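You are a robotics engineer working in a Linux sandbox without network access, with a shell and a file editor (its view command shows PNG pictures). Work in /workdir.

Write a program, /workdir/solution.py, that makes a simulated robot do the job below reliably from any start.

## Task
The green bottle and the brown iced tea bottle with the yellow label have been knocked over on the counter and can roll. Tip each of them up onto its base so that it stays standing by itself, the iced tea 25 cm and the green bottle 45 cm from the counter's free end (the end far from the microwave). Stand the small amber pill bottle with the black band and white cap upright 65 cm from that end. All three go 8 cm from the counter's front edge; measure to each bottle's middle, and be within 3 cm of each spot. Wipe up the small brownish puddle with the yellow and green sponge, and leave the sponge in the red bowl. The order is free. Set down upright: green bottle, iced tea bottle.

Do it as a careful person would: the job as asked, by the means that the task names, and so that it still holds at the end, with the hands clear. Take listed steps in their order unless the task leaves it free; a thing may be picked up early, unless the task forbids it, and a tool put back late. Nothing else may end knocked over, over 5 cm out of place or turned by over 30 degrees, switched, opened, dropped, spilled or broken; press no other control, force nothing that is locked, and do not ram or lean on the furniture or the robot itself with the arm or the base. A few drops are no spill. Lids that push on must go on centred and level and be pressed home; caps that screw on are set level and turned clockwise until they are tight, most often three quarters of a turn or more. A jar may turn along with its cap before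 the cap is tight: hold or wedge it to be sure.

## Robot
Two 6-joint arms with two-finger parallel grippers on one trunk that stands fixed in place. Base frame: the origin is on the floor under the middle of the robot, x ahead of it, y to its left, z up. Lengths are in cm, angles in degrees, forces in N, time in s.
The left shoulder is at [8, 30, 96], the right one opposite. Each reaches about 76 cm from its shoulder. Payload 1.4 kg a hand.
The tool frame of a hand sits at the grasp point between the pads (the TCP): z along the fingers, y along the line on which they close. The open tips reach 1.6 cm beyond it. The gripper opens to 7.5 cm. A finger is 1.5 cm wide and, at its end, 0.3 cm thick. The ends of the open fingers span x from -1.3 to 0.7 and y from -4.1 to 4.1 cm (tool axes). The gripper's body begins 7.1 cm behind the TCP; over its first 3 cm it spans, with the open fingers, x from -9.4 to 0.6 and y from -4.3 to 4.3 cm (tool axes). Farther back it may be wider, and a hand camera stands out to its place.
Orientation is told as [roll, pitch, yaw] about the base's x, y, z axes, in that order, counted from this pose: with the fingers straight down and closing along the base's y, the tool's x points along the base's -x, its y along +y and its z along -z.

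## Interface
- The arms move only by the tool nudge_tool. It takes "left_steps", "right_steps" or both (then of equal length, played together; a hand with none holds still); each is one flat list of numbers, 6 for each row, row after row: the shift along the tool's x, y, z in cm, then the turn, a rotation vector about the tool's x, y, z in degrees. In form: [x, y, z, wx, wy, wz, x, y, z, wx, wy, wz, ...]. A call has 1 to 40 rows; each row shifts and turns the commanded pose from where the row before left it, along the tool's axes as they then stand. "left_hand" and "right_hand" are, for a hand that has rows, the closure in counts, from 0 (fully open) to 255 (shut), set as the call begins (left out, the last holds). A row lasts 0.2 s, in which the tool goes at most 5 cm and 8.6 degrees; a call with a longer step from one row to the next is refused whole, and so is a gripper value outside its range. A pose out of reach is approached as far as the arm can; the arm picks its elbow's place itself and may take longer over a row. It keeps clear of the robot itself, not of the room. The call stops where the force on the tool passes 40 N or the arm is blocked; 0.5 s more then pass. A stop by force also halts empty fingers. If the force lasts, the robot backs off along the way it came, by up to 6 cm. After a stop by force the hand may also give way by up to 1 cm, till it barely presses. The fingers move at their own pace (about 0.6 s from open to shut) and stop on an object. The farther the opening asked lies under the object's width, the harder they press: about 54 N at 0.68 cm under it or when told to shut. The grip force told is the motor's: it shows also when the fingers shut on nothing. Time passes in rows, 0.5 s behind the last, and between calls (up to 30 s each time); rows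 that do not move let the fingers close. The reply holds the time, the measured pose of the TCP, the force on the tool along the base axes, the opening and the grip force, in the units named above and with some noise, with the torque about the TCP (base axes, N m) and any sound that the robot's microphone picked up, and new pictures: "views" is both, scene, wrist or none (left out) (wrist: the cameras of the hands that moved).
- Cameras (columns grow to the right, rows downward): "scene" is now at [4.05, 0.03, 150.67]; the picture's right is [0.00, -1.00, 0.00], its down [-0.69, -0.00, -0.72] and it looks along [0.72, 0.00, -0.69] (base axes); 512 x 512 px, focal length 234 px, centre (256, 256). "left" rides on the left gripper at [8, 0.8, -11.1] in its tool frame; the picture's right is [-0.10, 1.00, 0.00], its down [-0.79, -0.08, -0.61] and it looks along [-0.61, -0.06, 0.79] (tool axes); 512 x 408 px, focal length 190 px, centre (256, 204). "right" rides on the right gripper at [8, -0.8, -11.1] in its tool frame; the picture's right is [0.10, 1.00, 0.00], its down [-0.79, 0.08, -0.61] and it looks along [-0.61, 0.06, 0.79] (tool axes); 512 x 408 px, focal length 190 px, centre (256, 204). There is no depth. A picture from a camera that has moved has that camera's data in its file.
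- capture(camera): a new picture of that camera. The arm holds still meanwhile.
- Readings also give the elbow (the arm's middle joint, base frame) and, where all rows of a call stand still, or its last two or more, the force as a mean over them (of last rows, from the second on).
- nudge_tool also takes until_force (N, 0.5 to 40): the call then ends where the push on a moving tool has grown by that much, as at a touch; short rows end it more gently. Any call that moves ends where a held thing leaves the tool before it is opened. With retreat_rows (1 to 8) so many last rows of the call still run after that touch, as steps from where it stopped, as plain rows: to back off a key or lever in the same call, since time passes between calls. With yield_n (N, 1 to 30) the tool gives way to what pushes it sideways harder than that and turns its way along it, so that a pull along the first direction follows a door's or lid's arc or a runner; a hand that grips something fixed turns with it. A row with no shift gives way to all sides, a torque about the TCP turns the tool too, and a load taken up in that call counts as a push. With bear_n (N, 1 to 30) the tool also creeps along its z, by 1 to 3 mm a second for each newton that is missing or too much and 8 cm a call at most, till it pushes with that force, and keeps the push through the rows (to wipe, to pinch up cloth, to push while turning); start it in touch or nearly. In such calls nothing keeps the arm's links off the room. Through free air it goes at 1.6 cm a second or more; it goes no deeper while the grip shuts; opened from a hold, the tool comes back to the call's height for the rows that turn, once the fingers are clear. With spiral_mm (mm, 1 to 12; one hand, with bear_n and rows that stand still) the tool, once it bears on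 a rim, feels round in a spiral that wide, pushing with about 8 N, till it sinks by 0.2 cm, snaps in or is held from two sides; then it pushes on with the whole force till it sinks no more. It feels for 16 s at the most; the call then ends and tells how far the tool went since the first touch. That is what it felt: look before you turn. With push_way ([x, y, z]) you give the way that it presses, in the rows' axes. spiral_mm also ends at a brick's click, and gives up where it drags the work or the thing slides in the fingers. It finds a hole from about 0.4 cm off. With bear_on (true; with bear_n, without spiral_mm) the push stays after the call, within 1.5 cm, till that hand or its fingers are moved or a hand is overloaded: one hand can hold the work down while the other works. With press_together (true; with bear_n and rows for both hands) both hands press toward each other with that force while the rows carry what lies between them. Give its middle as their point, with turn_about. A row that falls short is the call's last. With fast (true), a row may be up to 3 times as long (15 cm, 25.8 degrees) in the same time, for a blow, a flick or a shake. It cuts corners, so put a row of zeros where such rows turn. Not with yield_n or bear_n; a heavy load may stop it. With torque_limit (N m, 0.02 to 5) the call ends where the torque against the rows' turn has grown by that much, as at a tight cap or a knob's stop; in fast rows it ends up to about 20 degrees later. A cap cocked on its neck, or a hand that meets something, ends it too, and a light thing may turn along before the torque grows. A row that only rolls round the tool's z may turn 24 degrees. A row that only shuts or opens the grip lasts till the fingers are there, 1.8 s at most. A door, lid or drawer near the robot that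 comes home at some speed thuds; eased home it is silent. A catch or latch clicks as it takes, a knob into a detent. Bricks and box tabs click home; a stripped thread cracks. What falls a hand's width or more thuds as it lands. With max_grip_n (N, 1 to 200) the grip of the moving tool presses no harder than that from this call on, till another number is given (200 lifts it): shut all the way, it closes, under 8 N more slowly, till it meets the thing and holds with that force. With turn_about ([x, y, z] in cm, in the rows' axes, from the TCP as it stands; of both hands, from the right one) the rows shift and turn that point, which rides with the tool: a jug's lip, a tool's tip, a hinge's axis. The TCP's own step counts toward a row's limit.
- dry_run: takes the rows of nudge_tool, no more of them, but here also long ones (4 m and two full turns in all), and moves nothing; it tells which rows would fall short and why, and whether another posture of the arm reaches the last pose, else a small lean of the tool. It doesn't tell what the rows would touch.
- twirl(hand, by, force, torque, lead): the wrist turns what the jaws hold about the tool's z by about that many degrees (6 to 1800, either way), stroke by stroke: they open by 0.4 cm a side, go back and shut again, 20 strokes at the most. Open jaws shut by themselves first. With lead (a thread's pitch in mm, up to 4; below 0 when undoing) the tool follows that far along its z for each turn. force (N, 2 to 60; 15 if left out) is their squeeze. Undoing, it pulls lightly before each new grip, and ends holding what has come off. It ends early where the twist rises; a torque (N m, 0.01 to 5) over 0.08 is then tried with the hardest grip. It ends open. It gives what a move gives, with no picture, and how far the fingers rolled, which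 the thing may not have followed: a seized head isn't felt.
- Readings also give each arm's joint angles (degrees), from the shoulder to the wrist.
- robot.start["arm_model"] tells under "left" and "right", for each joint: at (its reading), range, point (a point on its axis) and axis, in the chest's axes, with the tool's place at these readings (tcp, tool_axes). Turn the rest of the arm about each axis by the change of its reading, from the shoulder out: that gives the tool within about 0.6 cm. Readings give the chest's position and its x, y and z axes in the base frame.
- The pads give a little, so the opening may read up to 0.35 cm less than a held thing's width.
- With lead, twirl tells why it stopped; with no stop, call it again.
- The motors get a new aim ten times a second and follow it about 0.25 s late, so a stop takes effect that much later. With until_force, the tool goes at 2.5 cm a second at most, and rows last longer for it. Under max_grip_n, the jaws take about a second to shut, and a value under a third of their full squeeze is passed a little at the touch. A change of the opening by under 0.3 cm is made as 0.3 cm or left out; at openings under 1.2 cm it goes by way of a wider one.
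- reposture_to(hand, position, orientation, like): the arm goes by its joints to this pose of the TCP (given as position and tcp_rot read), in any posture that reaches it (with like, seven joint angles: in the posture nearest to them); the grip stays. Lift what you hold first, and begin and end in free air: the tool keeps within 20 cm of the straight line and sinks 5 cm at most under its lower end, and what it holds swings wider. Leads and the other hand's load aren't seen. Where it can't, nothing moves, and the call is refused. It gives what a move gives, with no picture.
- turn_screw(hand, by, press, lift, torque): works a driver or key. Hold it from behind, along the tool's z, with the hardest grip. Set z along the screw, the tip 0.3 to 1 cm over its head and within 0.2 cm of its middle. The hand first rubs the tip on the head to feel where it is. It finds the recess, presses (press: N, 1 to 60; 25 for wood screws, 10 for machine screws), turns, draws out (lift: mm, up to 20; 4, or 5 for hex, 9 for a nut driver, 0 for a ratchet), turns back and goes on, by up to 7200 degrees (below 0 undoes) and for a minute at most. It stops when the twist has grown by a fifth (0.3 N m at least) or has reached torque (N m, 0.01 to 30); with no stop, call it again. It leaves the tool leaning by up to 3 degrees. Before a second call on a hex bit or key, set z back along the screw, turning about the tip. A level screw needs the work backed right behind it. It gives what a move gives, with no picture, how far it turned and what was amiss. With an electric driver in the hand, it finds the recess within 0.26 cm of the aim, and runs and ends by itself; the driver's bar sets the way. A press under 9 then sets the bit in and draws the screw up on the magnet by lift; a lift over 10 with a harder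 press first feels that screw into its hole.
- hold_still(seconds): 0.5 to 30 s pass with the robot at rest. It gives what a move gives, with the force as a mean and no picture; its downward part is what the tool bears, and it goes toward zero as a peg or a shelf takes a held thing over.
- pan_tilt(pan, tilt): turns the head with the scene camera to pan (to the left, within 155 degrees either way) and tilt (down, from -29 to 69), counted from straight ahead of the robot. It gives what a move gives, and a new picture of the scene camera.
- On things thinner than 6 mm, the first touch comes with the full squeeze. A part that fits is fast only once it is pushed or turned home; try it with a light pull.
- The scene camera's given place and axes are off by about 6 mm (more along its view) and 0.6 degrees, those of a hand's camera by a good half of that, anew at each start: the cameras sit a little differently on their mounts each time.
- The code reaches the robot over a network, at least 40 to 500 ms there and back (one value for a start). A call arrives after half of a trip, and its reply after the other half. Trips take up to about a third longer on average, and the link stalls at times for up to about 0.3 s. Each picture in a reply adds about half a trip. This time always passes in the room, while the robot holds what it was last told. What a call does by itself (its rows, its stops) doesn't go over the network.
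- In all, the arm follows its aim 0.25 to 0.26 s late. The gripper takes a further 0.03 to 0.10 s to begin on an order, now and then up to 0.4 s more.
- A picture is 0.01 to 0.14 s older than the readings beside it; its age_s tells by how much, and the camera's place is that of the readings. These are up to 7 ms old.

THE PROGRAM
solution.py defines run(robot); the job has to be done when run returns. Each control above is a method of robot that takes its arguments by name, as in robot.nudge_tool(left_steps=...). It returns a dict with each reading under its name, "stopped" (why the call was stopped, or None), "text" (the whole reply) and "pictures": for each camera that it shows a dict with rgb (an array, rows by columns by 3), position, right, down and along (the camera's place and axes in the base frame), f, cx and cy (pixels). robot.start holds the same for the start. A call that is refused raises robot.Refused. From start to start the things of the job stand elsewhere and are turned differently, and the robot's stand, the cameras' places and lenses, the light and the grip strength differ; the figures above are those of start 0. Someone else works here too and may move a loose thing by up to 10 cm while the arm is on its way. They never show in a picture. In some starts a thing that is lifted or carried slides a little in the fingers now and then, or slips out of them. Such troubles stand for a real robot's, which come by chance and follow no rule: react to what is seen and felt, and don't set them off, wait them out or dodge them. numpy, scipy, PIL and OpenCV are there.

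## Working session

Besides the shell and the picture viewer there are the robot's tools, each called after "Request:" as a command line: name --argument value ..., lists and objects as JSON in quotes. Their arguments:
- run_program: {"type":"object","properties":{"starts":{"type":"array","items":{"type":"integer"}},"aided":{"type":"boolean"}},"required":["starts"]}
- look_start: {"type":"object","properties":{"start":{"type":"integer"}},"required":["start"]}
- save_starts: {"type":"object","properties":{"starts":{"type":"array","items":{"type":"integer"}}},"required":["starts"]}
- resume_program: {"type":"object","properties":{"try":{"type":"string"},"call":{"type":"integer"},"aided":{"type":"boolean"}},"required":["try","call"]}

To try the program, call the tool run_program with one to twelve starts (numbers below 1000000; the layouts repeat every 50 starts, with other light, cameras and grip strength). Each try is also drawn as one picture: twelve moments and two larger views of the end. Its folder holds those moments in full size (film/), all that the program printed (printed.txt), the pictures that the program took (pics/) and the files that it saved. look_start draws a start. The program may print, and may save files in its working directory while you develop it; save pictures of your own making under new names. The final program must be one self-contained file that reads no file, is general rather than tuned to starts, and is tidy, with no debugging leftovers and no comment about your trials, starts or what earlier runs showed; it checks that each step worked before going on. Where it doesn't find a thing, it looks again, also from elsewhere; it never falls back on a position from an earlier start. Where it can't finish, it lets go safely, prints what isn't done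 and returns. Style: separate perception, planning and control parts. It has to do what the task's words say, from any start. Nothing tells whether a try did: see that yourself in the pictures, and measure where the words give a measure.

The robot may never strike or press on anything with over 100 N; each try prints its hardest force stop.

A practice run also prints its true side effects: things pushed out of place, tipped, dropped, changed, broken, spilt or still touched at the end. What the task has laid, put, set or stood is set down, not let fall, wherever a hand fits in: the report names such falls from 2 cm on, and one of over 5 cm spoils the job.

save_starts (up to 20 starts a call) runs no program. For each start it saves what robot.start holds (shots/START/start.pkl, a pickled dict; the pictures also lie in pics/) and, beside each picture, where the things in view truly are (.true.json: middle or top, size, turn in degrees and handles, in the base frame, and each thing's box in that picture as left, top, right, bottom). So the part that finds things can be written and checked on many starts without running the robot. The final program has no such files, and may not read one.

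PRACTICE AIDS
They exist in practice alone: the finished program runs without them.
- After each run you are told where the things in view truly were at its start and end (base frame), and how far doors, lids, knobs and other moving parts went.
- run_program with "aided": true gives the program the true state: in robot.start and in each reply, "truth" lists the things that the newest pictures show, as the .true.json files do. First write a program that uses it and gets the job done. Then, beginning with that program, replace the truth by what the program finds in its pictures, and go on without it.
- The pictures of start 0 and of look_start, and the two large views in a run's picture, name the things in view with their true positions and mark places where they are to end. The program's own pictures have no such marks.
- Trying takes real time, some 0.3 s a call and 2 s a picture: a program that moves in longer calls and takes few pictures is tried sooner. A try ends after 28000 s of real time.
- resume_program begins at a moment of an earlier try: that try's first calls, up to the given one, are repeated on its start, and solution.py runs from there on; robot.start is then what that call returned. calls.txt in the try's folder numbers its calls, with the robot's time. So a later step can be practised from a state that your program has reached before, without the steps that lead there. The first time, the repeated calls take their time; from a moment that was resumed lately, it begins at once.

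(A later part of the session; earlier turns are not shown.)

Request:
run_program --starts '[5,21,10,34,37,42,49,41,13,32,39,4]' --aided true

```text
start 5: the program ran to its end; ended at 392 s after 132 calls; force stops 0; side effects: none; picture: runs/012_start5/film.png
truly, at the start (base frame, cm): pill bottle middle [57.5, 25.0, 98.6], turned 0.0 degrees; counter top top [68.5, 17.0, 92.5], turned 0.0 degrees; green bottle middle [54.7, -3.4, 95.2], turned -88.0 degrees; iced tea bottle middle [44.2, -22.1, 95.8], turned -87.0 degrees; sponge middle [41.1, 37.6, 94.1]; red bowl middle [79.9, 18.6, 95.5], turned -54.0 degrees; lid middle [34.5, -22.6, 95.8], turned -87.0 degrees; pill bottle cap middle [57.5, 25.0, 104.4], turned 0.0 degrees; second counter drawer middle [55.3, 43.0, 77.3], slid to 0.0 (shut 0.0, open 40.0); green bottle cap middle [47.6, -3.4, 95.2], turned -88.0 degrees
truly, at the end (base frame, cm): pill bottle middle [40.6, 14.0, 98.6], turned -11.0 degrees; counter top top [68.5, 17.0, 92.5], turned 0.0 degrees; green bottle middle [41.1, -5.7, 99.9], turned 149.0 degrees; iced tea bottle middle [41.0, -25.3, 102.6], turned 129.0 degrees; sponge middle [79.7, 18.5, 96.5]; red bowl middle [79.9, 18.6, 95.5], turned -54.0 degrees
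truly, parts that move: second counter drawer slides from 0 (shut) to 400 (open) mm: 0 at the start, 0 to 0 on the way, 0 at the end; top counter drawer slides from 0 (shut) to 400 (open) mm: 0 at the start, 0 to 0 on the way, 0 at the end; middle counter drawer slides from 0 (shut) to 400 (open) mm: 0 at the start, 0 to 0 on the way, 0 at the end
The job is done.

start 21: the program ran to its end; ended at 411 s after 140 calls; force stops 0; side effects: none; picture: runs/012_start21/film.png
truly, at the start (base frame, cm): pill bottle middle [52.5, 30.0, 98.6], turned 0.0 degrees; counter top top [63.5, 22.0, 92.5], turned 0.0 degrees; green bottle middle [49.7, 1.6, 95.2], turned -88.0 degrees; iced tea bottle middle [39.2, -17.1, 95.8], turned -87.0 degrees; sponge middle [42.1, 41.3, 94.1]; red bowl middle [70.3, 39.9, 95.5], turned 32.0 degrees; pill bottle cap middle [52.5, 30.0, 104.4], turned 0.0 degrees; lid middle [29.5, -17.6, 95.8], turned -87.0 degrees; green bottle cap middle [42.6, 1.6, 95.2], turned -88.0 degrees; second counter drawer middle [50.3, 48.0, 77.3], slid to 0.0 (shut 0.0, open 40.0)
truly, at the end (base frame, cm): pill bottle middle [36.5, 21.0, 98.6], turned -23.0 degrees; counter top top [63.5, 22.0, 92.5], turned 0.0 degrees; green bottle middle [36.3, 0.3, 99.9], turned 63.0 degrees; iced tea bottle middle [35.7, -20.7, 102.6], turned -147.0 degrees; sponge middle [70.2, 39.9, 96.3]; red bowl middle [70.2, 39.8, 95.5], turned 33.0 degrees
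truly, parts that move: second counter drawer slides from 0 (shut) to 400 (open) mm: 0 at the start, 0 to 0 on the way, 0 at the end; top counter drawer slides from 0 (shut) to 400 (open) mm: 0 at the start, 0 to 0 on the way, 0 at the end; middle counter drawer slides from 0 (shut) to 400 (open) mm: 0 at the start, 0 to 0 on the way, 0 at the end
The job is done.

start 10: the program ran to its end; ended at 616 s after 227 calls; force stops 0; side effects: none; picture: runs/012_start10/film.png
truly, at the start (base frame, cm): pill bottle middle [57.5, 25.0, 98.6], turned 0.0 degrees; counter top top [68.5, 17.0, 92.5], turned 0.0 degrees; green bottle middle [54.7, -3.4, 95.2], turned -88.0 degrees; iced tea bottle middle [44.2, -22.1, 95.8], turned -87.0 degrees; sponge middle [41.9, 34.7, 94.1]; red bowl middle [70.4, 13.3, 95.5], turned -105.0 degrees; lid middle [34.5, -22.6, 95.8], turned -87.0 degrees; pill bottle cap middle [57.5, 25.0, 104.4], turned 0.0 degrees; second counter drawer middle [55.3, 43.0, 77.3], slid to 0.0 (shut 0.0, open 40.0); green bottle cap middle [47.6, -3.4, 95.2], turned -88.0 degrees
truly, at the end (base frame, cm): pill bottle middle [41.2, 16.1, 98.6], turned 8.0 degrees; counter top top [68.5, 17.0, 92.5], turned 0.0 degrees; green bottle middle [42.1, -3.5, 99.9], turned 150.0 degrees; iced tea bottle middle [41.3, -25.3, 102.6], turned -149.0 degrees; sponge middle [70.5, 13.3, 96.4]; red bowl middle [70.4, 13.3, 95.5], turned -105.0 degrees; lid middle [41.3, -25.3, 112.4], turned -149.0 degrees
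truly, parts that move: second counter drawer slides from 0 (shut) to 400 (open) mm: 0 at the start, 0 to 0 on the way, 0 at the end; top counter drawer slides from 0 (shut) to 400 (open) mm: 0 at the start, 0 to 0 on the way, 0 at the end; middle counter drawer slides from 0 (shut) to 400 (open) mm: 0 at the start, 0 to 0 on the way, 0 at the end
Starting over with the iced tea bottle: the iced tea bottle has slipped from the fingers
Not done: the sponge is not in the bowl

start 34: the program ran to its end; ended at 484 s after 163 calls; force stops 0; side effects: none; picture: runs/012_start34/film.png
truly, at the start (base frame, cm): pill bottle middle [57.5, 15.0, 98.6], turned 0.0 degrees; counter top top [68.5, 7.0, 92.5], turned 0.0 degrees; green bottle middle [54.7, -13.4, 95.2], turned -88.0 degrees; iced tea bottle middle [44.2, -32.1, 95.8], turned -87.0 degrees; sponge middle [44.8, 20.5, 94.1]; red bowl middle [75.8, 9.1, 95.5], turned -111.0 degrees; lid middle [34.5, -32.6, 95.8], turned -87.0 degrees; pill bottle cap middle [57.5, 15.0, 104.4], turned 0.0 degrees; second counter drawer middle [55.3, 33.0, 77.3], slid to 0.0 (shut 0.0, open 40.0); green bottle cap middle [47.6, -13.4, 95.2], turned -88.0 degrees; top counter drawer middle [55.3, -27.0, 77.3], slid to 0.0 (shut 0.0, open 40.0)
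truly, at the end (base frame, cm): pill bottle middle [40.6, 3.9, 98.6], turned -6.0 degrees; counter top top [68.5, 7.0, 92.5], turned 0.0 degrees; green bottle middle [41.3, -15.3, 99.9], turned 144.0 degrees; iced tea bottle middle [41.1, -36.4, 102.6], turned -176.0 degrees; sponge middle [75.5, 8.9, 96.4]; red bowl middle [75.7, 9.1, 95.5], turned -108.0 degrees; lid middle [41.1, -36.4, 112.4], turned -176.0 degrees
truly, parts that move: second counter drawer slides from 0 (shut) to 400 (open) mm: 0 at the start, 0 to 0 on the way, 0 at the end; top counter drawer slides from 0 (shut) to 400 (open) mm: 0 at the start, 0 to 0 on the way, 0 at the end; middle counter drawer slides from 0 (shut) to 400 (open) mm: 0 at the start, 0 to 0 on the way, 0 at the end
The job is done.

start 37: the program ran to its end; ended at 390 s after 135 calls; force stops 0; side effects: none; picture: runs/012_start37/film.png
truly, at the start (base frame, cm): pill bottle middle [57.5, 5.0, 98.6], turned 0.0 degrees; counter top top [68.5, -3.0, 92.5], turned 0.0 degrees; green bottle middle [54.7, -23.4, 95.2], turned -88.0 degrees; iced tea bottle middle [44.2, -42.1, 95.8], turned -87.0 degrees; sponge middle [37.8, 7.9, 94.1]; red bowl middle [78.0, -3.6, 95.5], turned 127.0 degrees; lid middle [34.5, -42.6, 95.8], turned -87.0 degrees; green bottle cap middle [47.6, -23.4, 95.2], turned -88.0 degrees; second counter drawer middle [55.3, 23.0, 77.3], slid to 0.0 (shut 0.0, open 40.0); pill bottle cap middle [57.5, 5.0, 104.4], turned 0.0 degrees; top counter drawer middle [55.3, -37.0, 77.3], slid to 0.0 (shut 0.0, open 40.0)
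truly, at the end (base frame, cm): pill bottle middle [40.5, -5.1, 98.6], turned 4.0 degrees; counter top top [68.5, -3.0, 92.5], turned 0.0 degrees; green bottle middle [41.3, -25.0, 99.9], turned 125.0 degrees; iced tea bottle middle [41.2, -45.2, 102.6], turned -166.0 degrees; sponge middle [77.7, -3.8, 96.6]; red bowl middle [78.0, -3.6, 95.5], turned 126.0 degrees; lid middle [41.2, -45.2, 112.4], turned -166.0 degrees
truly, parts that move: second counter drawer slides from 0 (shut) to 400 (open) mm: 0 at the start, 0 to 0 on the way, 0 at the end; top counter drawer slides from 0 (shut) to 400 (open) mm: 0 at the start, 0 to 0 on the way, 0 at the end; soup can ring pull turns from 0 (shut) to 90 (open) degrees: -0 at the start, -0 to -0 on the way, -0 at the end
The job is done.

start 42: the program ran to its end; ended at 383 s after 137 calls; force stops 0; side effects: none; picture: runs/012_start42/film.png
truly, at the start (base frame, cm): pill bottle middle [57.5, 20.0, 98.6], turned 0.0 degrees; counter top top [68.5, 12.0, 92.5], turned 0.0 degrees; green bottle middle [54.7, -8.4, 95.2], turned -88.0 degrees; iced tea bottle middle [44.2, -27.1, 95.8], turned -87.0 degrees; sponge middle [39.6, 44.5, 94.1]; red bowl middle [81.4, 23.0, 95.5], turned -141.0 degrees; lid middle [34.5, -27.6, 95.8], turned -87.0 degrees; pill bottle cap middle [57.5, 20.0, 104.4], turned 0.0 degrees; second counter drawer middle [55.3, 38.0, 77.3], slid to 0.0 (shut 0.0, open 40.0); green bottle cap middle [47.6, -8.4, 95.2], turned -88.0 degrees
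truly, at the end (base frame, cm): pill bottle middle [41.2, 9.7, 98.6], turned 12.0 degrees; counter top top [68.5, 12.0, 92.5], turned 0.0 degrees; green bottle middle [41.7, -9.5, 99.9], turned 143.0 degrees; iced tea bottle middle [41.7, -29.8, 102.6], turned -138.0 degrees; sponge middle [81.4, 23.0, 96.3]; red bowl middle [81.4, 23.0, 95.5], turned -141.0 degrees; lid middle [41.7, -29.8, 112.4], turned -138.0 degrees
truly, parts that move: second counter drawer slides from 0 (shut) to 400 (open) mm: 0 at the start, 0 to 0 on the way, 0 at the end; top counter drawer slides from 0 (shut) to 400 (open) mm: 0 at the start, 0 to 0 on the way, 0 at the end; middle counter drawer slides from 0 (shut) to 400 (open) mm: 0 at the start, 0 to 0 on the way, 0 at the end
The job is done.

start 49: the program ran to its end; ended at 424 s after 150 calls; force stops 0; side effects: none; picture: runs/012_start49/film.png
truly, at the start (base frame, cm): pill bottle middle [57.5, 5.0, 98.6], turned 0.0 degrees; counter top top [68.5, -3.0, 92.5], turned 0.0 degrees; green bottle middle [54.7, -23.4, 95.2], turned -88.0 degrees; iced tea bottle middle [44.2, -42.1, 95.8], turned -87.0 degrees; sponge middle [41.3, 10.8, 94.1]; red bowl middle [78.4, -6.6, 95.5], turned -19.0 degrees; lid middle [34.5, -42.6, 95.8], turned -87.0 degrees; green bottle cap middle [47.6, -23.4, 95.2], turned -88.0 degrees; second counter drawer middle [55.3, 23.0, 77.3], slid to 0.0 (shut 0.0, open 40.0); pill bottle cap middle [57.5, 5.0, 104.4], turned 0.0 degrees; top counter drawer middle [55.3, -37.0, 77.3], slid to 0.0 (shut 0.0, open 40.0)
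truly, at the end (base frame, cm): pill bottle middle [40.8, -5.4, 98.6], turned 4.0 degrees; counter top top [68.5, -3.0, 92.5], turned 0.0 degrees; green bottle middle [41.2, -25.6, 99.9], turned 122.0 degrees; iced tea bottle middle [40.8, -46.1, 102.6], turned -180.0 degrees; sponge middle [77.7, -7.2, 96.8]; red bowl middle [78.4, -6.6, 95.5], turned -19.0 degrees; lid middle [40.8, -46.1, 112.4], turned -180.0 degrees
truly, parts that move: second counter drawer slides from 0 (shut) to 400 (open) mm: 0 at the start, 0 to 0 on the way, 0 at the end; top counter drawer slides from 0 (shut) to 400 (open) mm: 0 at the start, 0 to 0 on the way, 0 at the end; soup can ring pull turns from 0 (shut) to 90 (open) degrees: -0 at the start, -0 to -0 on the way, -0 at the end; middle counter drawer slides from 0 (shut) to 400 (open) mm: 0 at the start, 0 to 0 on the way, 0 at the end
The job is done.

start 41: the program ran to its end; ended at 533 s after 180 calls; force stops 0; side effects: none; picture: runs/012_start41/film.png
truly, at the start (base frame, cm): pill bottle middle [57.5, 5.0, 98.6], turned 0.0 degrees; counter top top [68.5, -3.0, 92.5], turned 0.0 degrees; green bottle middle [54.7, -23.4, 95.2], turned -88.0 degrees; iced tea bottle middle [44.2, -42.1, 95.8], turned -87.0 degrees; sponge middle [39.8, 26.4, 94.1]; red bowl middle [76.9, -7.0, 95.5], turned -165.0 degrees; lid middle [34.5, -42.6, 95.8], turned -87.0 degrees; green bottle cap middle [47.6, -23.4, 95.2], turned -88.0 degrees; second counter drawer middle [55.3, 23.0, 77.3], slid to 0.0 (shut 0.0, open 40.0); pill bottle cap middle [57.5, 5.0, 104.4], turned 0.0 degrees; top counter drawer middle [55.3, -37.0, 77.3], slid to 0.0 (shut 0.0, open 40.0)
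truly, at the end (base frame, cm): pill bottle middle [40.7, -5.2, 98.6], turned -13.0 degrees; counter top top [68.5, -3.0, 92.5], turned 0.0 degrees; green bottle middle [41.1, -25.2, 99.9], turned 125.0 degrees; iced tea bottle middle [40.9, -45.8, 102.6], turned -179.0 degrees; sponge middle [77.0, -7.2, 96.4]; red bowl middle [76.9, -7.0, 95.5], turned -165.0 degrees; lid middle [40.9, -45.8, 112.4], turned -179.0 degrees
truly, parts that move: second counter drawer slides from 0 (shut) to 400 (open) mm: 0 at the start, 0 to 0 on the way, 0 at the end; top counter drawer slides from 0 (shut) to 400 (open) mm: 0 at the start, 0 to 0 on the way, 0 at the end; soup can ring pull turns from 0 (shut) to 90 (open) degrees: -0 at the start, -0 to -0 on the way, -0 at the end; middle counter drawer slides from 0 (shut) to 400 (open) mm: 0 at the start, 0 to 0 on the way, 0 at the end
The job is done.

start 13: the program ran to its end; ended at 434 s after 156 calls; force stops 0; side effects: none; picture: runs/012_start13/film.png
truly, at the start (base frame, cm): pill bottle middle [52.5, 50.0, 98.6], turned 0.0 degrees; counter top top [63.5, 42.0, 92.5], turned 0.0 degrees; green bottle middle [49.7, 21.6, 95.2], turned -88.0 degrees; iced tea bottle middle [39.2, 2.9, 95.8], turned -87.0 degrees; sponge middle [34.1, 53.4, 94.1]; red bowl middle [73.0, 45.0, 95.5], turned -131.0 degrees; pill bottle cap middle [52.5, 50.0, 104.4], turned 0.0 degrees; green bottle cap middle [42.6, 21.6, 95.2], turned -88.0 degrees; second counter drawer middle [50.3, 68.0, 77.3], slid to 0.0 (shut 0.0, open 40.0); lid middle [29.5, 2.4, 95.8], turned -87.0 degrees
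truly, at the end (base frame, cm): pill bottle middle [36.8, 41.4, 98.6], turned 2.0 degrees; counter top top [63.5, 42.0, 92.5], turned 0.0 degrees; green bottle middle [36.7, 20.1, 99.9], turned -155.0 degrees; iced tea bottle middle [36.6, 0.3, 102.6], turned -62.0 degrees; sponge middle [73.0, 45.0, 96.3]; red bowl middle [73.0, 45.0, 95.5], turned -130.0 degrees; pill bottle cap middle [36.8, 41.4, 104.4], turned 2.0 degrees
truly, parts that move: second counter drawer slides from 0 (shut) to 400 (open) mm: 0 at the start, 0 to 0 on the way, 0 at the end; top counter drawer slides from 0 (shut) to 400 (open) mm: 0 at the start, 0 to 0 on the way, 0 at the end
Starting over with the iced tea bottle: the iced tea bottle has slipped from the fingers
The job is done.

start 32: the program ran to its end; ended at 384 s after 136 calls; force stops 0; side effects: none; picture: runs/012_start32/film.png
truly, at the start (base frame, cm): pill bottle middle [52.5, 10.0, 98.6], turned 0.0 degrees; counter top top [63.5, 2.0, 92.5], turned 0.0 degrees; green bottle middle [49.7, -18.4, 95.2], turned -88.0 degrees; iced tea bottle middle [39.2, -37.1, 95.8], turned -87.0 degrees; sponge middle [33.9, 22.0, 94.1]; red bowl middle [76.2, 9.7, 95.5], turned 124.0 degrees; lid middle [29.5, -37.6, 95.8], turned -87.0 degrees; pill bottle cap middle [52.5, 10.0, 104.4], turned 0.0 degrees; second counter drawer middle [50.3, 28.0, 77.3], slid to 0.0 (shut 0.0, open 40.0); green bottle cap middle [42.6, -18.4, 95.2], turned -88.0 degrees; top counter drawer middle [50.3, -32.0, 77.3], slid to 0.0 (shut 0.0, open 40.0)
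truly, at the end (base frame, cm): pill bottle middle [35.9, 1.3, 98.6], turned -2.0 degrees; counter top top [63.5, 2.0, 92.5], turned 0.0 degrees; green bottle middle [36.6, -18.9, 99.9], turned 138.0 degrees; iced tea bottle middle [36.5, -39.5, 102.6], turned -176.0 degrees; sponge middle [75.9, 9.9, 96.6]; red bowl middle [76.3, 9.7, 95.5], turned 124.0 degrees; lid middle [36.5, -39.5, 112.4], turned -176.0 degrees
truly, parts that move: second counter drawer slides from 0 (shut) to 400 (open) mm: 0 at the start, 0 to 0 on the way, 0 at the end; top counter drawer slides from 0 (shut) to 400 (open) mm: 0 at the start, 0 to 0 on the way, 0 at the end; soup can ring pull turns from 0 (shut) to 90 (open) degrees: -0 at the start, -0 to -0 on the way, -0 at the end
The job is done.

start 39: the program ran to its end; ended at 427 s after 159 calls; force stops 0; side effects: none; picture: runs/012_start39/film.png
truly, at the start (base frame, cm): pill bottle middle [57.5, 25.0, 98.6], turned 0.0 degrees; counter top top [68.5, 17.0, 92.5], turned 0.0 degrees; green bottle middle [54.7, -3.4, 95.2], turned -88.0 degrees; iced tea bottle middle [44.2, -22.1, 95.8], turned -87.0 degrees; sponge middle [37.3, 39.1, 94.1]; red bowl middle [80.1, 18.8, 95.5], turned -114.0 degrees; pill bottle cap middle [57.5, 25.0, 104.4], turned 0.0 degrees; lid middle [34.5, -22.6, 95.8], turned -87.0 degrees; second counter drawer middle [55.3, 43.0, 77.3], slid to 0.0 (shut 0.0, open 40.0); green bottle cap middle [47.6, -3.4, 95.2], turned -88.0 degrees
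truly, at the end (base frame, cm): pill bottle middle [41.3, 13.9, 98.6], turned 2.0 degrees; counter top top [68.5, 17.0, 92.5], turned 0.0 degrees; green bottle middle [41.2, -5.4, 99.9], turned 49.0 degrees; iced tea bottle middle [41.0, -24.9, 102.6], turned 135.0 degrees; sponge middle [80.7, 18.9, 96.6]; red bowl middle [80.1, 18.8, 95.5], turned -114.0 degrees
truly, parts that move: second counter drawer slides from 0 (shut) to 400 (open) mm: 0 at the start, 0 to 0 on the way, 0 at the end; top counter drawer slides from 0 (shut) to 400 (open) mm: 0 at the start, 0 to 0 on the way, 0 at the end; middle counter drawer slides from 0 (shut) to 400 (open) mm: 0 at the start, 0 to 0 on the way, 0 at the end
Starting over with the green bottle: the green bottle has slipped from the fingers
The job is done.

start 4: the program ran to its end; ended at 450 s after 148 calls; force stops 0; side effects: none; picture: runs/012_start4/film.png
truly, at the start (base frame, cm): pill bottle middle [52.5, 10.0, 98.6], turned 0.0 degrees; counter top top [63.5, 2.0, 92.5], turned 0.0 degrees; green bottle middle [49.7, -18.4, 95.2], turned -88.0 degrees; iced tea bottle middle [39.2, -37.1, 95.8], turned -87.0 degrees; sponge middle [39.9, 9.2, 94.1]; red bowl middle [71.7, -0.4, 95.5], turned -163.0 degrees; lid middle [29.5, -37.6, 95.8], turned -87.0 degrees; pill bottle cap middle [52.5, 10.0, 104.4], turned 0.0 degrees; second counter drawer middle [50.3, 28.0, 77.3], slid to 0.0 (shut 0.0, open 40.0); green bottle cap middle [42.6, -18.4, 95.2], turned -88.0 degrees; top counter drawer middle [50.3, -32.0, 77.3], slid to 0.0 (shut 0.0, open 40.0)
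truly, at the end (base frame, cm): pill bottle middle [35.6, -0.7, 98.6], turned -3.0 degrees; counter top top [63.5, 2.0, 92.5], turned 0.0 degrees; green bottle middle [36.3, -20.4, 99.9], turned 141.0 degrees; iced tea bottle middle [36.1, -41.1, 102.6], turned 179.0 degrees; sponge middle [69.9, -0.1, 97.0]; red bowl middle [71.5, -0.4, 95.5], turned -161.0 degrees; lid middle [36.1, -41.1, 112.4], turned 179.0 degrees
truly, parts that move: second counter drawer slides from 0 (shut) to 400 (open) mm: 0 at the start, 0 to 0 on the way, 0 at the end; top counter drawer slides from 0 (shut) to 400 (open) mm: 0 at the start, 0 to 0 on the way, 0 at the end; soup can ring pull turns from 0 (shut) to 90 (open) degrees: -0 at the start, -0 to -0 on the way, -0 at the end; middle counter drawer slides from 0 (shut) to 400 (open) mm: 0 at the start, 0 to 0 on the way, 0 at the end
The job is done.
```

```bash
cd /workdir; ls; ls runs | tail -30; wc -l parts/*.py solution.py; cat dev/b.sh
```

```text
dev
old
parts
pics
runs
shots
solution.py
start0
view
010_start10
010_start21
010_start3
010_start34
010_start37
010_start5
011_start0
011_start1
011_start10
011_start2
011_start21
011_start3
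011_start34
011_start37
011_start4
011_start5
011_start6
011_start8
012_start10
012_start13
012_start21
012_start32
012_start34
012_start37
012_start39
012_start4
012_start41
012_start42
012_start49
012_start5
    13 parts/00_head.py
   229 parts/10_geom.py
   183 parts/20_world.py
   512 parts/30_percept.py
   356 parts/40_plan.py
   146 parts/50_control.py
   288 parts/60_job.py
  1770 solution.py
  3497 total
#!/bin/bash
cd /workdir; cat parts/*.py dev/spy.py "$@" > solution.py; python3 -c "import solution"
```

```bash
cd /workdir; cat parts/00_head.py parts/10_geom.py parts/20_world.py
```

```text
"""Stand three bottles on their spots, wipe up the puddle, leave the sponge in the bowl.

Lengths are in cm. Poses are 4x4 matrices in the base frame.
"""
from dataclasses import dataclass, field, replace
from functools import cache
from itertools import product

import cv2
import numpy as np
from scipy.optimize import least_squares, minimize
from scipy.spatial.transform import Rotation


# ======================================================================================
# Geometry and kinematics
# ======================================================================================

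UP = np.array([0.0, 0.0, 1.0])
SIDES = ("left", "right")
FINGERS_DOWN = np.diag([-1.0, 1.0, -1.0])


def unit(v):
    v = np.asarray(v, float)
    return v / np.maximum(np.linalg.norm(v, axis=-1, keepdims=True), 1e-9)


def heading(degrees):
    a = np.radians(degrees)
    return np.stack([np.cos(a), np.sin(a), np.zeros_like(a)], -1)


def level_distance(a, b):
    return np.linalg.norm((a - b)[..., :2], axis=-1)


def angle_between(a, b):
    return np.degrees(np.arccos(np.clip(np.dot(unit(a), unit(b)), -1, 1)))


def turn(axes, degrees):
    return Rotation.from_euler(axes, degrees, degrees=True).as_matrix()


def bearing(vector):
    return np.degrees(np.arctan2(vector[..., 1], vector[..., 0]))


def spin(vectors):
    """Rotation matrices for any array of rotation vectors in degrees."""
    vectors = np.nan_to_num(vectors)
    matrices = Rotation.from_rotvec(vectors.reshape(-1, 3), degrees=True).as_matrix()
    return matrices.reshape(vectors.shape + (3,))


def twist_of(rotation):
    return Rotation.from_matrix(rotation).as_rotvec(degrees=True)


def frame(rotation=np.eye(3), position=(0, 0, 0)):
    rotation, position = np.asarray(rotation, float), np.asarray(position, float)
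    pose = np.zeros(np.broadcast_shapes(rotation.shape[:-2], position.shape[:-1]) + (4, 4))
    pose[..., :3, :3], pose[..., :3, 3], pose[..., 3, 3] = rotation, position, 1
    return pose


def axis_frame(axis, position):
    """A frame with its z along the axis and its y level."""
    z = unit(axis)
    y = unit(np.cross(z, UP)) if abs(z[2]) < 0.9 else unit(np.cross(z, [1.0, 0, 0]))
    return frame(np.stack([np.cross(y, z), y, z], -1), position)


def shifted(pose, offset):
    return frame(position=offset) @ pose


def backed(pose, distance):
    """The tool pose drawn back along its fingers."""
    return pose @ frame(position=(0, 0, -distance))


def transform(pose, points):
    return points @ np.swapaxes(pose[..., :3, :3], -1, -2) + pose[..., None, :3, 3]


def pose_gap(a, b):
    """Distance in cm and in degrees between two poses."""
    return np.linalg.norm(a[:3, 3] - b[:3, 3]), np.linalg.norm(twist_of(a[:3, :3].T @ b[:3, :3]))


def close(a, b, distance, twist):
    return np.all(np.less(pose_gap(a, b), (distance, twist)))


def line(a, b, step=1.0):
    """Poses on the straight way from a to b, both included."""
    distance, twist = pose_gap(a, b)
    t = np.linspace(0, 1, int(max(distance, twist / 2.5) / step) + 2)[:, None]
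    return frame(a[:3, :3] @ spin(t * twist_of(a[:3, :3].T @ b[:3, :3])),
                 a[:3, 3] + t * (b[:3, 3] - a[:3, 3]))


class Kinematics:
    """Closed-form model of one arm; joint angles in degrees, any number of poses at once."""

    SHOULDER, UPPER, BEND, LOWER, WRIST = 2.0, 26.4, 6.0, 24.5, 7.4
    FOREARM, CRANK = np.hypot(LOWER, BEND), np.arctan2(BEND, LOWER)
    TOOL = np.array([4.4, 0.0, 16.63])
    LOW = np.array([-148.0, -88.0, 26.0, -88.0, 2.0, -118.0])
    HIGH = np.array([173.0, 118.0, 175.0, 88.0, 178.0, 118.0])

    def __init__(self, side):
        self.side, self.sign = side, 1 if side == "left" else -1
        self.base = np.array([6.0, 30.0 * self.sign, 96.0])

    def forward(self, joints):
        """Tool pose, and the places of shoulder, elbow, the forearm's bend and two wrist joints."""
        q = np.radians(joints)
        azimuth = -self.sign * q[..., 0]
        out = heading(np.degrees(azimuth))

        def direction(elevation):
            return out * np.cos(elevation)[..., None] + UP * np.sin(elevation)[..., None]

        forearm = np.pi / 2 - q[..., 1] - q[..., 2]
        pitch = q[..., 3] - forearm
        shoulder = self.base + self.SHOULDER * out
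        elbow = shoulder + self.UPPER * direction(np.pi / 2 - q[..., 1])
        bend = elbow + self.BEND * direction(forearm + np.pi / 2)
        wrist = bend + self.LOWER * direction(forearm)
        hand = wrist + self.WRIST * direction(-pitch)
        yaw = (self.sign * (q[..., 4] - np.pi / 2))[..., None]
        roll = (-self.sign * q[..., 5])[..., None]
        z = np.cos(yaw) * direction(-pitch) + np.sin(yaw) * np.cross(UP, out)
        unrolled = direction(-pitch - np.pi / 2)
        x = np.cos(roll) * unrolled + np.sin(roll) * np.cross(z, unrolled)
        rotation = np.stack([x, np.cross(z, x), z], -1)
        return (frame(rotation, hand + rotation @ self.TOOL),
                np.stack([shoulder, elbow, bend, wrist, hand], -2))

    def inverse(self, pose):
        """Joint angles for a tool pose; NaN where it is too far or too near."""
        x, z = pose[..., :3, 0], pose[..., :3, 2]
        hand = pose[..., :3, 3] - pose[..., :3, :3] @ self.TOOL - self.base
        azimuth = np.arctan2(hand[..., 1], hand[..., 0])
        out = heading(np.degrees(azimuth))
        yaw = np.arcsin(np.clip((z * np.cross(UP, out)).sum(-1), -1, 1))
        pitch = np.arctan2(-z[..., 2], (z * out).sum(-1))
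        reach = (hand * out).sum(-1) - self.SHOULDER - self.WRIST * np.cos(pitch)
        rise = hand[..., 2] + self.WRIST * np.sin(pitch)
        span, a, b = np.hypot(reach, rise), self.UPPER, self.FOREARM
        with np.errstate(invalid="ignore"):
            upper = np.arctan2(rise, reach) + np.arccos((a * a + span**2 - b * b) / (2 * a * span))
            bend = np.pi - np.arccos((a * a + b * b - span**2) / (2 * a * b)) + self.CRANK
        unrolled = -np.sin(pitch)[..., None] * out - np.cos(pitch)[..., None] * UP
        roll = np.arctan2((x * np.cross(z, unrolled)).sum(-1), (x * unrolled).sum(-1))
        return np.degrees(np.stack([-self.sign * azimuth, np.pi / 2 - upper, bend,
                                    pitch + upper - bend, np.pi / 2 + self.sign * yaw,
                                    -self.sign * roll], -1))

    def margin(self, joints):
        """Degrees left to the nearest joint limit."""
        room = np.minimum(joints - self.LOW, self.HIGH - joints).min(-1)
        return np.nan_to_num(room, nan=-99.0)


class Arm(Kinematics):
    """The kinematics, corrected by what pictures have shown of the readings' error.

    The real hand is turned and shifted against the readings by amounts that ride partly
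    with the arm's upright plane and partly with the tool.
    """

    def __init__(self, side):
        super().__init__(side)
        self.error, self.doubt = np.zeros((6, 2)), np.eye(6)

    def carriers(self, read):
        out = unit((read[..., :3, 3] - read[..., :3, :3] @ self.TOOL - self.base) * [1, 1, 0])
        plane = np.stack([out, np.cross(UP, out), np.broadcast_to(UP, out.shape)], -1)
        return np.concatenate([plane, read[..., :3, :3]], -1)

    def corrected(self, pose, read, sign):
        error = sign * self.carriers(read) @ self.error
        return frame(spin(error[..., 0]) @ pose[..., :3, :3], pose[..., :3, 3] + error[..., 1])

    def pose(self, joints):
        read = self.forward(joints)[0]
        return self.corrected(read, read, 1)

    def as_read(self, pose):
        read = pose
        for _ in range(3):
            read = self.corrected(pose, read, -1)
        return read

    def joints(self, pose):
        return self.inverse(self.as_read(pose))

    def learn(self, joints, seen):
        """A Kalman step that makes the model fit the pose in which the hand was seen."""
        read = self.forward(joints)[0]
        carriers, doubt = self.carriers(read), self.doubt + 0.04 * np.eye(6)
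        gap = np.stack([twist_of(seen[:3, :3] @ read[:3, :3].T), seen[:3, 3] - read[:3, 3]], 1)
        gain = doubt @ carriers.T @ np.linalg.inv(carriers @ doubt @ carriers.T + 0.01 * np.eye(3))
        self.error = self.error + gain @ (gap - carriers @ self.error)
        self.doubt = doubt - gain @ carriers @ doubt

    def hand_spheres(self, opening):
        """Spheres (x, y, z, radius) in the tool frame: each finger, rack, motor, camera."""
        x, z, radius = np.transpose([
            (0.4, 1.3, 0.3), (-1.0, 1.3, 0.3), (0.2, -0.4, 0.5), (-1.9, -0.4, 0.5),
            (0.0, -2.2, 0.7), (-3.3, -2.4, 0.7), (-0.3, -4.0, 1.0), (-2.6, -4.2, 1.0),
            (-4.8, -4.4, 0.9), (-0.5, -5.8, 1.2), (-4.0, -6.0, 1.2), (-7.8, -6.3, 1.2)])
        fingers = [np.stack([x, sign * (opening / 2 + radius), z, radius], 1) for sign in (-1, 1)]
        rack = np.array([(x, y, -8.2, 1.7) for x in (-1.1, -4.4, -7.7) for y in (-3.3, 0, 3.3)])
        motor = np.array([(-4.4, 0, -11.5, 3.2), (-4.4, 0, -14.0, 3.2)])
        y = 0.8 * self.sign
        camera = np.array([(0.5, 0, -12, 1.0), (2.8, y / 2, -11.8, 1.0), (5.2, y, -11.5, 1.0),
                           (8.0, y, -11.1, 2.0)])
        return fingers + [rack, motor, camera]

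    def link_spheres(self, joints):
        """Spheres (x, y, z, radius) in the base frame: upper arm, forearm, wrist."""
        shoulder, elbow, bend, wrist, hand = np.moveaxis(self.forward(joints)[1], -2, 0)
        sideways = np.cross(UP, unit((shoulder - self.base) * [1, 1, 0]))
        yaw_motor = hand + 5.5 * np.cross(unit(hand - wrist), sideways)

        def chain(points, radius):
            points = np.stack(points, -2)
            return np.concatenate([points, np.full_like(points[..., :1], radius)], -1)

        return [chain([shoulder + t * (elbow - shoulder) for t in (0.1, 0.4, 0.7, 1.0)], 5.5),
                chain([elbow] + [bend + t * (wrist - bend) for t in (0, 0.25, 0.5, 0.75, 1.0)], 4.8),
                chain([hand, yaw_motor], 4.0)]


def placed(pose, spheres):
    centres = transform(pose, spheres[:, :3])
    return np.concatenate([centres, np.broadcast_to(spheres[:, 3:], centres[..., :1].shape)], -1)

# ======================================================================================
# The things and the room
# ======================================================================================

COUNTER_TOP = 92.5
COUNTER_DEPTH = 68.0
FULL_OPENING = 7.5
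FROM_FRONT_EDGE = 8.0
SPOT_TOLERANCE = 2.0


def band(low, high, low_radius, high_radius=None):
    """Outline points of a slice of a round thing."""
    ring = heading(np.arange(0.0, 360.0, 18.0))
    return np.vstack([ring * low_radius + UP * low, ring * (high_radius or low_radius) + UP * high])


def slab(low, high):
    """Outline points of a layer of the sponge, whose corners are rounded."""
    outline = [(4.5, 2.4), (4.3, 2.8), (3.9, 3.0)]
    return np.array([(x * sx, y * sy, z) for (x, y), sx, sy, z
                     in product(outline, (-1, 1), (-1, 1), (low, high))])


@dataclass(frozen=True, eq=False)
class Kind:
    """What a thing looks like. Its frame lies in its base, with z toward its top."""

    name: str
    parts: tuple            # (colour or None for any, outline points) of convex parts
    tubes: tuple            # (low, high, inner radius, outer radius) of what can be bumped
    marker: tuple = ()      # a colour that gives the thing away, and its height over the base
    width: float = 0.0      # where it is gripped
    hold: float = 0.0       # height of the grip over its base
    from_end: float = 0.0   # a bottle's spot, from the counter's free end
    core: tuple = (0, 0)    # half length and width of a box that the tubes are wrapped round

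    @property
    def height(self):
        return self.tubes[-1][1]

    @property
    def outline(self):
        return np.vstack([points for _, points in self.parts])

    @property
    def spheres(self):
        """Outline points, and balls along the axis that fill the gaps between them."""
        core = [(0, 0, z, min(outer, z, self.height - z)) for low, high, _, outer in self.tubes
                for z in np.arange(low + 1.5, high, 2.5)]
        points = self.outline[::1 if len(self.outline) < 50 else 3]
        return np.vstack([np.pad(points, ((0, 0), (0, 1))), core])


TEA = Kind("iced tea bottle",
           ((None, band(0, 4.0, 3.2, 3.3)), ("label", band(4.0, 11.55, 3.33)),
            (None, band(11.55, 16.9, 3.3, 1.9)), (None, band(16.9, 18.45, 1.8)),
            ("teal", band(18.45, 20.5, 2.05))),
           ((0, 14.5, None, 3.3), (14.5, 20.6, None, 2.3)), ("teal", 19.5), 6.6, 9.0, 25.0)
GREEN = Kind("green bottle",
             (("green", np.vstack([band(0, 0.9, 2.1, 2.7), band(0.9, 9, 2.7)])),
              ("green", np.vstack([band(9, 10.6, 2.7, 2.3), band(10.6, 13.1, 2.3, 1.3)])),
              ("green", band(13.1, 15.3, 1.55))),
             ((0, 11, None, 2.7), (11, 15.3, None, 1.8)), ("green", 6.5), 5.4, 6.8, 45.0)
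PILLS = Kind("pill bottle",
             (("pills", band(0, 6.2, 2.35)), ("black", band(6.2, 10.5, 2.35)),
              (None, band(10.5, 12.3, 2.5, 2.7)), ("white", band(12.3, 12.4, 2.7))),
             ((0, 11, None, 2.35), (11, 12.4, None, 2.7)), ("white", 11.8), 4.7, 7.5, 65.0)
SPONGE = Kind("sponge", (("yellow", slab(0, 2.4)), ("scourer", slab(2.4, 3.1))),
              ((0, 3.1, None, 0.6),), ("scourer", 2.8), 6.0, 2.2, core=(3.9, 2.4))
BOWL = Kind("red bowl",
            (("red", np.vstack([band(0, 1.8, 3.5, 5.2), band(3.8, 5.9, 6.3, 7.0)])),
             (None, band(5.8, 5.9, 5.2))),
            ((0, 0.7, None, 4.4), (0.7, 1.8, 3.9, 5.2), (1.8, 3.0, 5.0, 5.9),
             (3.0, 4.4, 5.7, 6.5), (4.4, 5.9, 6.3, 7.0)), ("red", 3.0))
BOTTLES = (GREEN, TEA, PILLS)
KINDS = BOTTLES + (SPONGE, BOWL)


@dataclass(eq=False)
class Thing:
    kind: Kind
    pose: np.ndarray

    @property
    def axis(self):
        return self.pose[:3, 2]

    @property
    def middle(self):
        return self.pose[:3, 3] + self.axis * self.kind.height / 2

    @property
    def upright(self):
        return self.axis[2] > 0.9

    @property
    def tall(self):
        return self.upright and self.kind in BOTTLES

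    def moved(self, change):
        return Thing(self.kind, change @ self.pose)

    def distance(self, points):
        """Distance of points from the surface, negative inside."""
        local = (points - self.pose[:3, 3]) @ self.pose[:3, :3]
        x, y = (np.maximum(np.abs(local[..., i]) - self.kind.core[i], 0) for i in (0, 1))
        along, radius = local[..., 2], np.hypot(x, y)
        nearest = np.inf
        for low, high, inner, outer in self.kind.tubes:
            a = np.maximum(low - along, along - high)
            b = radius - outer if inner is None else np.maximum(inner - radius, radius - outer)
            gap = np.hypot(np.maximum(a, 0), np.maximum(b, 0)) + np.minimum(np.maximum(a, b), 0)
            nearest = np.minimum(nearest, gap)
        return nearest


def standing(kind, place, yaw=0.0):
    return Thing(kind, frame(turn("z", yaw), [place[0], place[1], COUNTER_TOP]))


def lying(kind, middle, yaw):
    axis = heading(float(yaw))
    centre = np.array([middle[0], middle[1], COUNTER_TOP + kind.width / 2])
    return Thing(kind, axis_frame(axis, centre - axis * kind.height / 2))


def cylinder(place, radius, height):
    """Something that only has to be kept clear of."""
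    return standing(Kind("obstacle", ((None, band(0, height, radius)),), ((0, height, None, radius),)), place)


@dataclass
class Counter:
    """The counter's frame: x from the front edge to the wall, y from the free end."""

    pose: np.ndarray

    def point(self, depth, from_end):
        return self.pose[:3, :3] @ [depth, from_end, 0.0] + self.pose[:3, 3]

    def local(self, points):
        return (points - self.pose[:3, 3]) @ self.pose[:3, :3]

    def spot(self, kind):
        return self.point(FROM_FRONT_EDGE, kind.from_end)

    def inset(self, points):
        """How far points lie inside the outline of the top."""
        x, y, _ = np.moveaxis(self.local(points), -1, 0)
        return np.minimum(np.minimum(x, y), COUNTER_DEPTH - x)

    def distance(self, points):
        x, y, z = np.moveaxis(self.local(points), -1, 0)
        handles = np.where(z < -6, 2.0, 0.0)
        gaps = np.stack([-x - handles, -y, z])
        block = np.linalg.norm(np.maximum(gaps, 0), axis=0) + np.minimum(gaps.max(0), 0)
        return np.minimum(block, COUNTER_DEPTH - x)


@dataclass
class World:
    """What is known of the counter, in the frame of the scene view that showed it."""

    view: "View"
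    counter: Counter
    things: dict
    clutter: list
    puddle: np.ndarray = None

    def others(self, *kinds):
        return [thing for kind, thing in self.things.items() if kind not in kinds] + self.clutter

    def on_spot(self, kind):
        bottle = self.things.get(kind)
        return bool(bottle) and bottle.upright and level_distance(
            bottle.middle, self.counter.spot(kind)) < SPOT_TOLERANCE

    @property
    def sponge_in_bowl(self):
        sponge, bowl = self.things.get(SPONGE), self.things.get(BOWL)
        return bool(sponge and bowl) and level_distance(sponge.middle, bowl.middle) < 4
```

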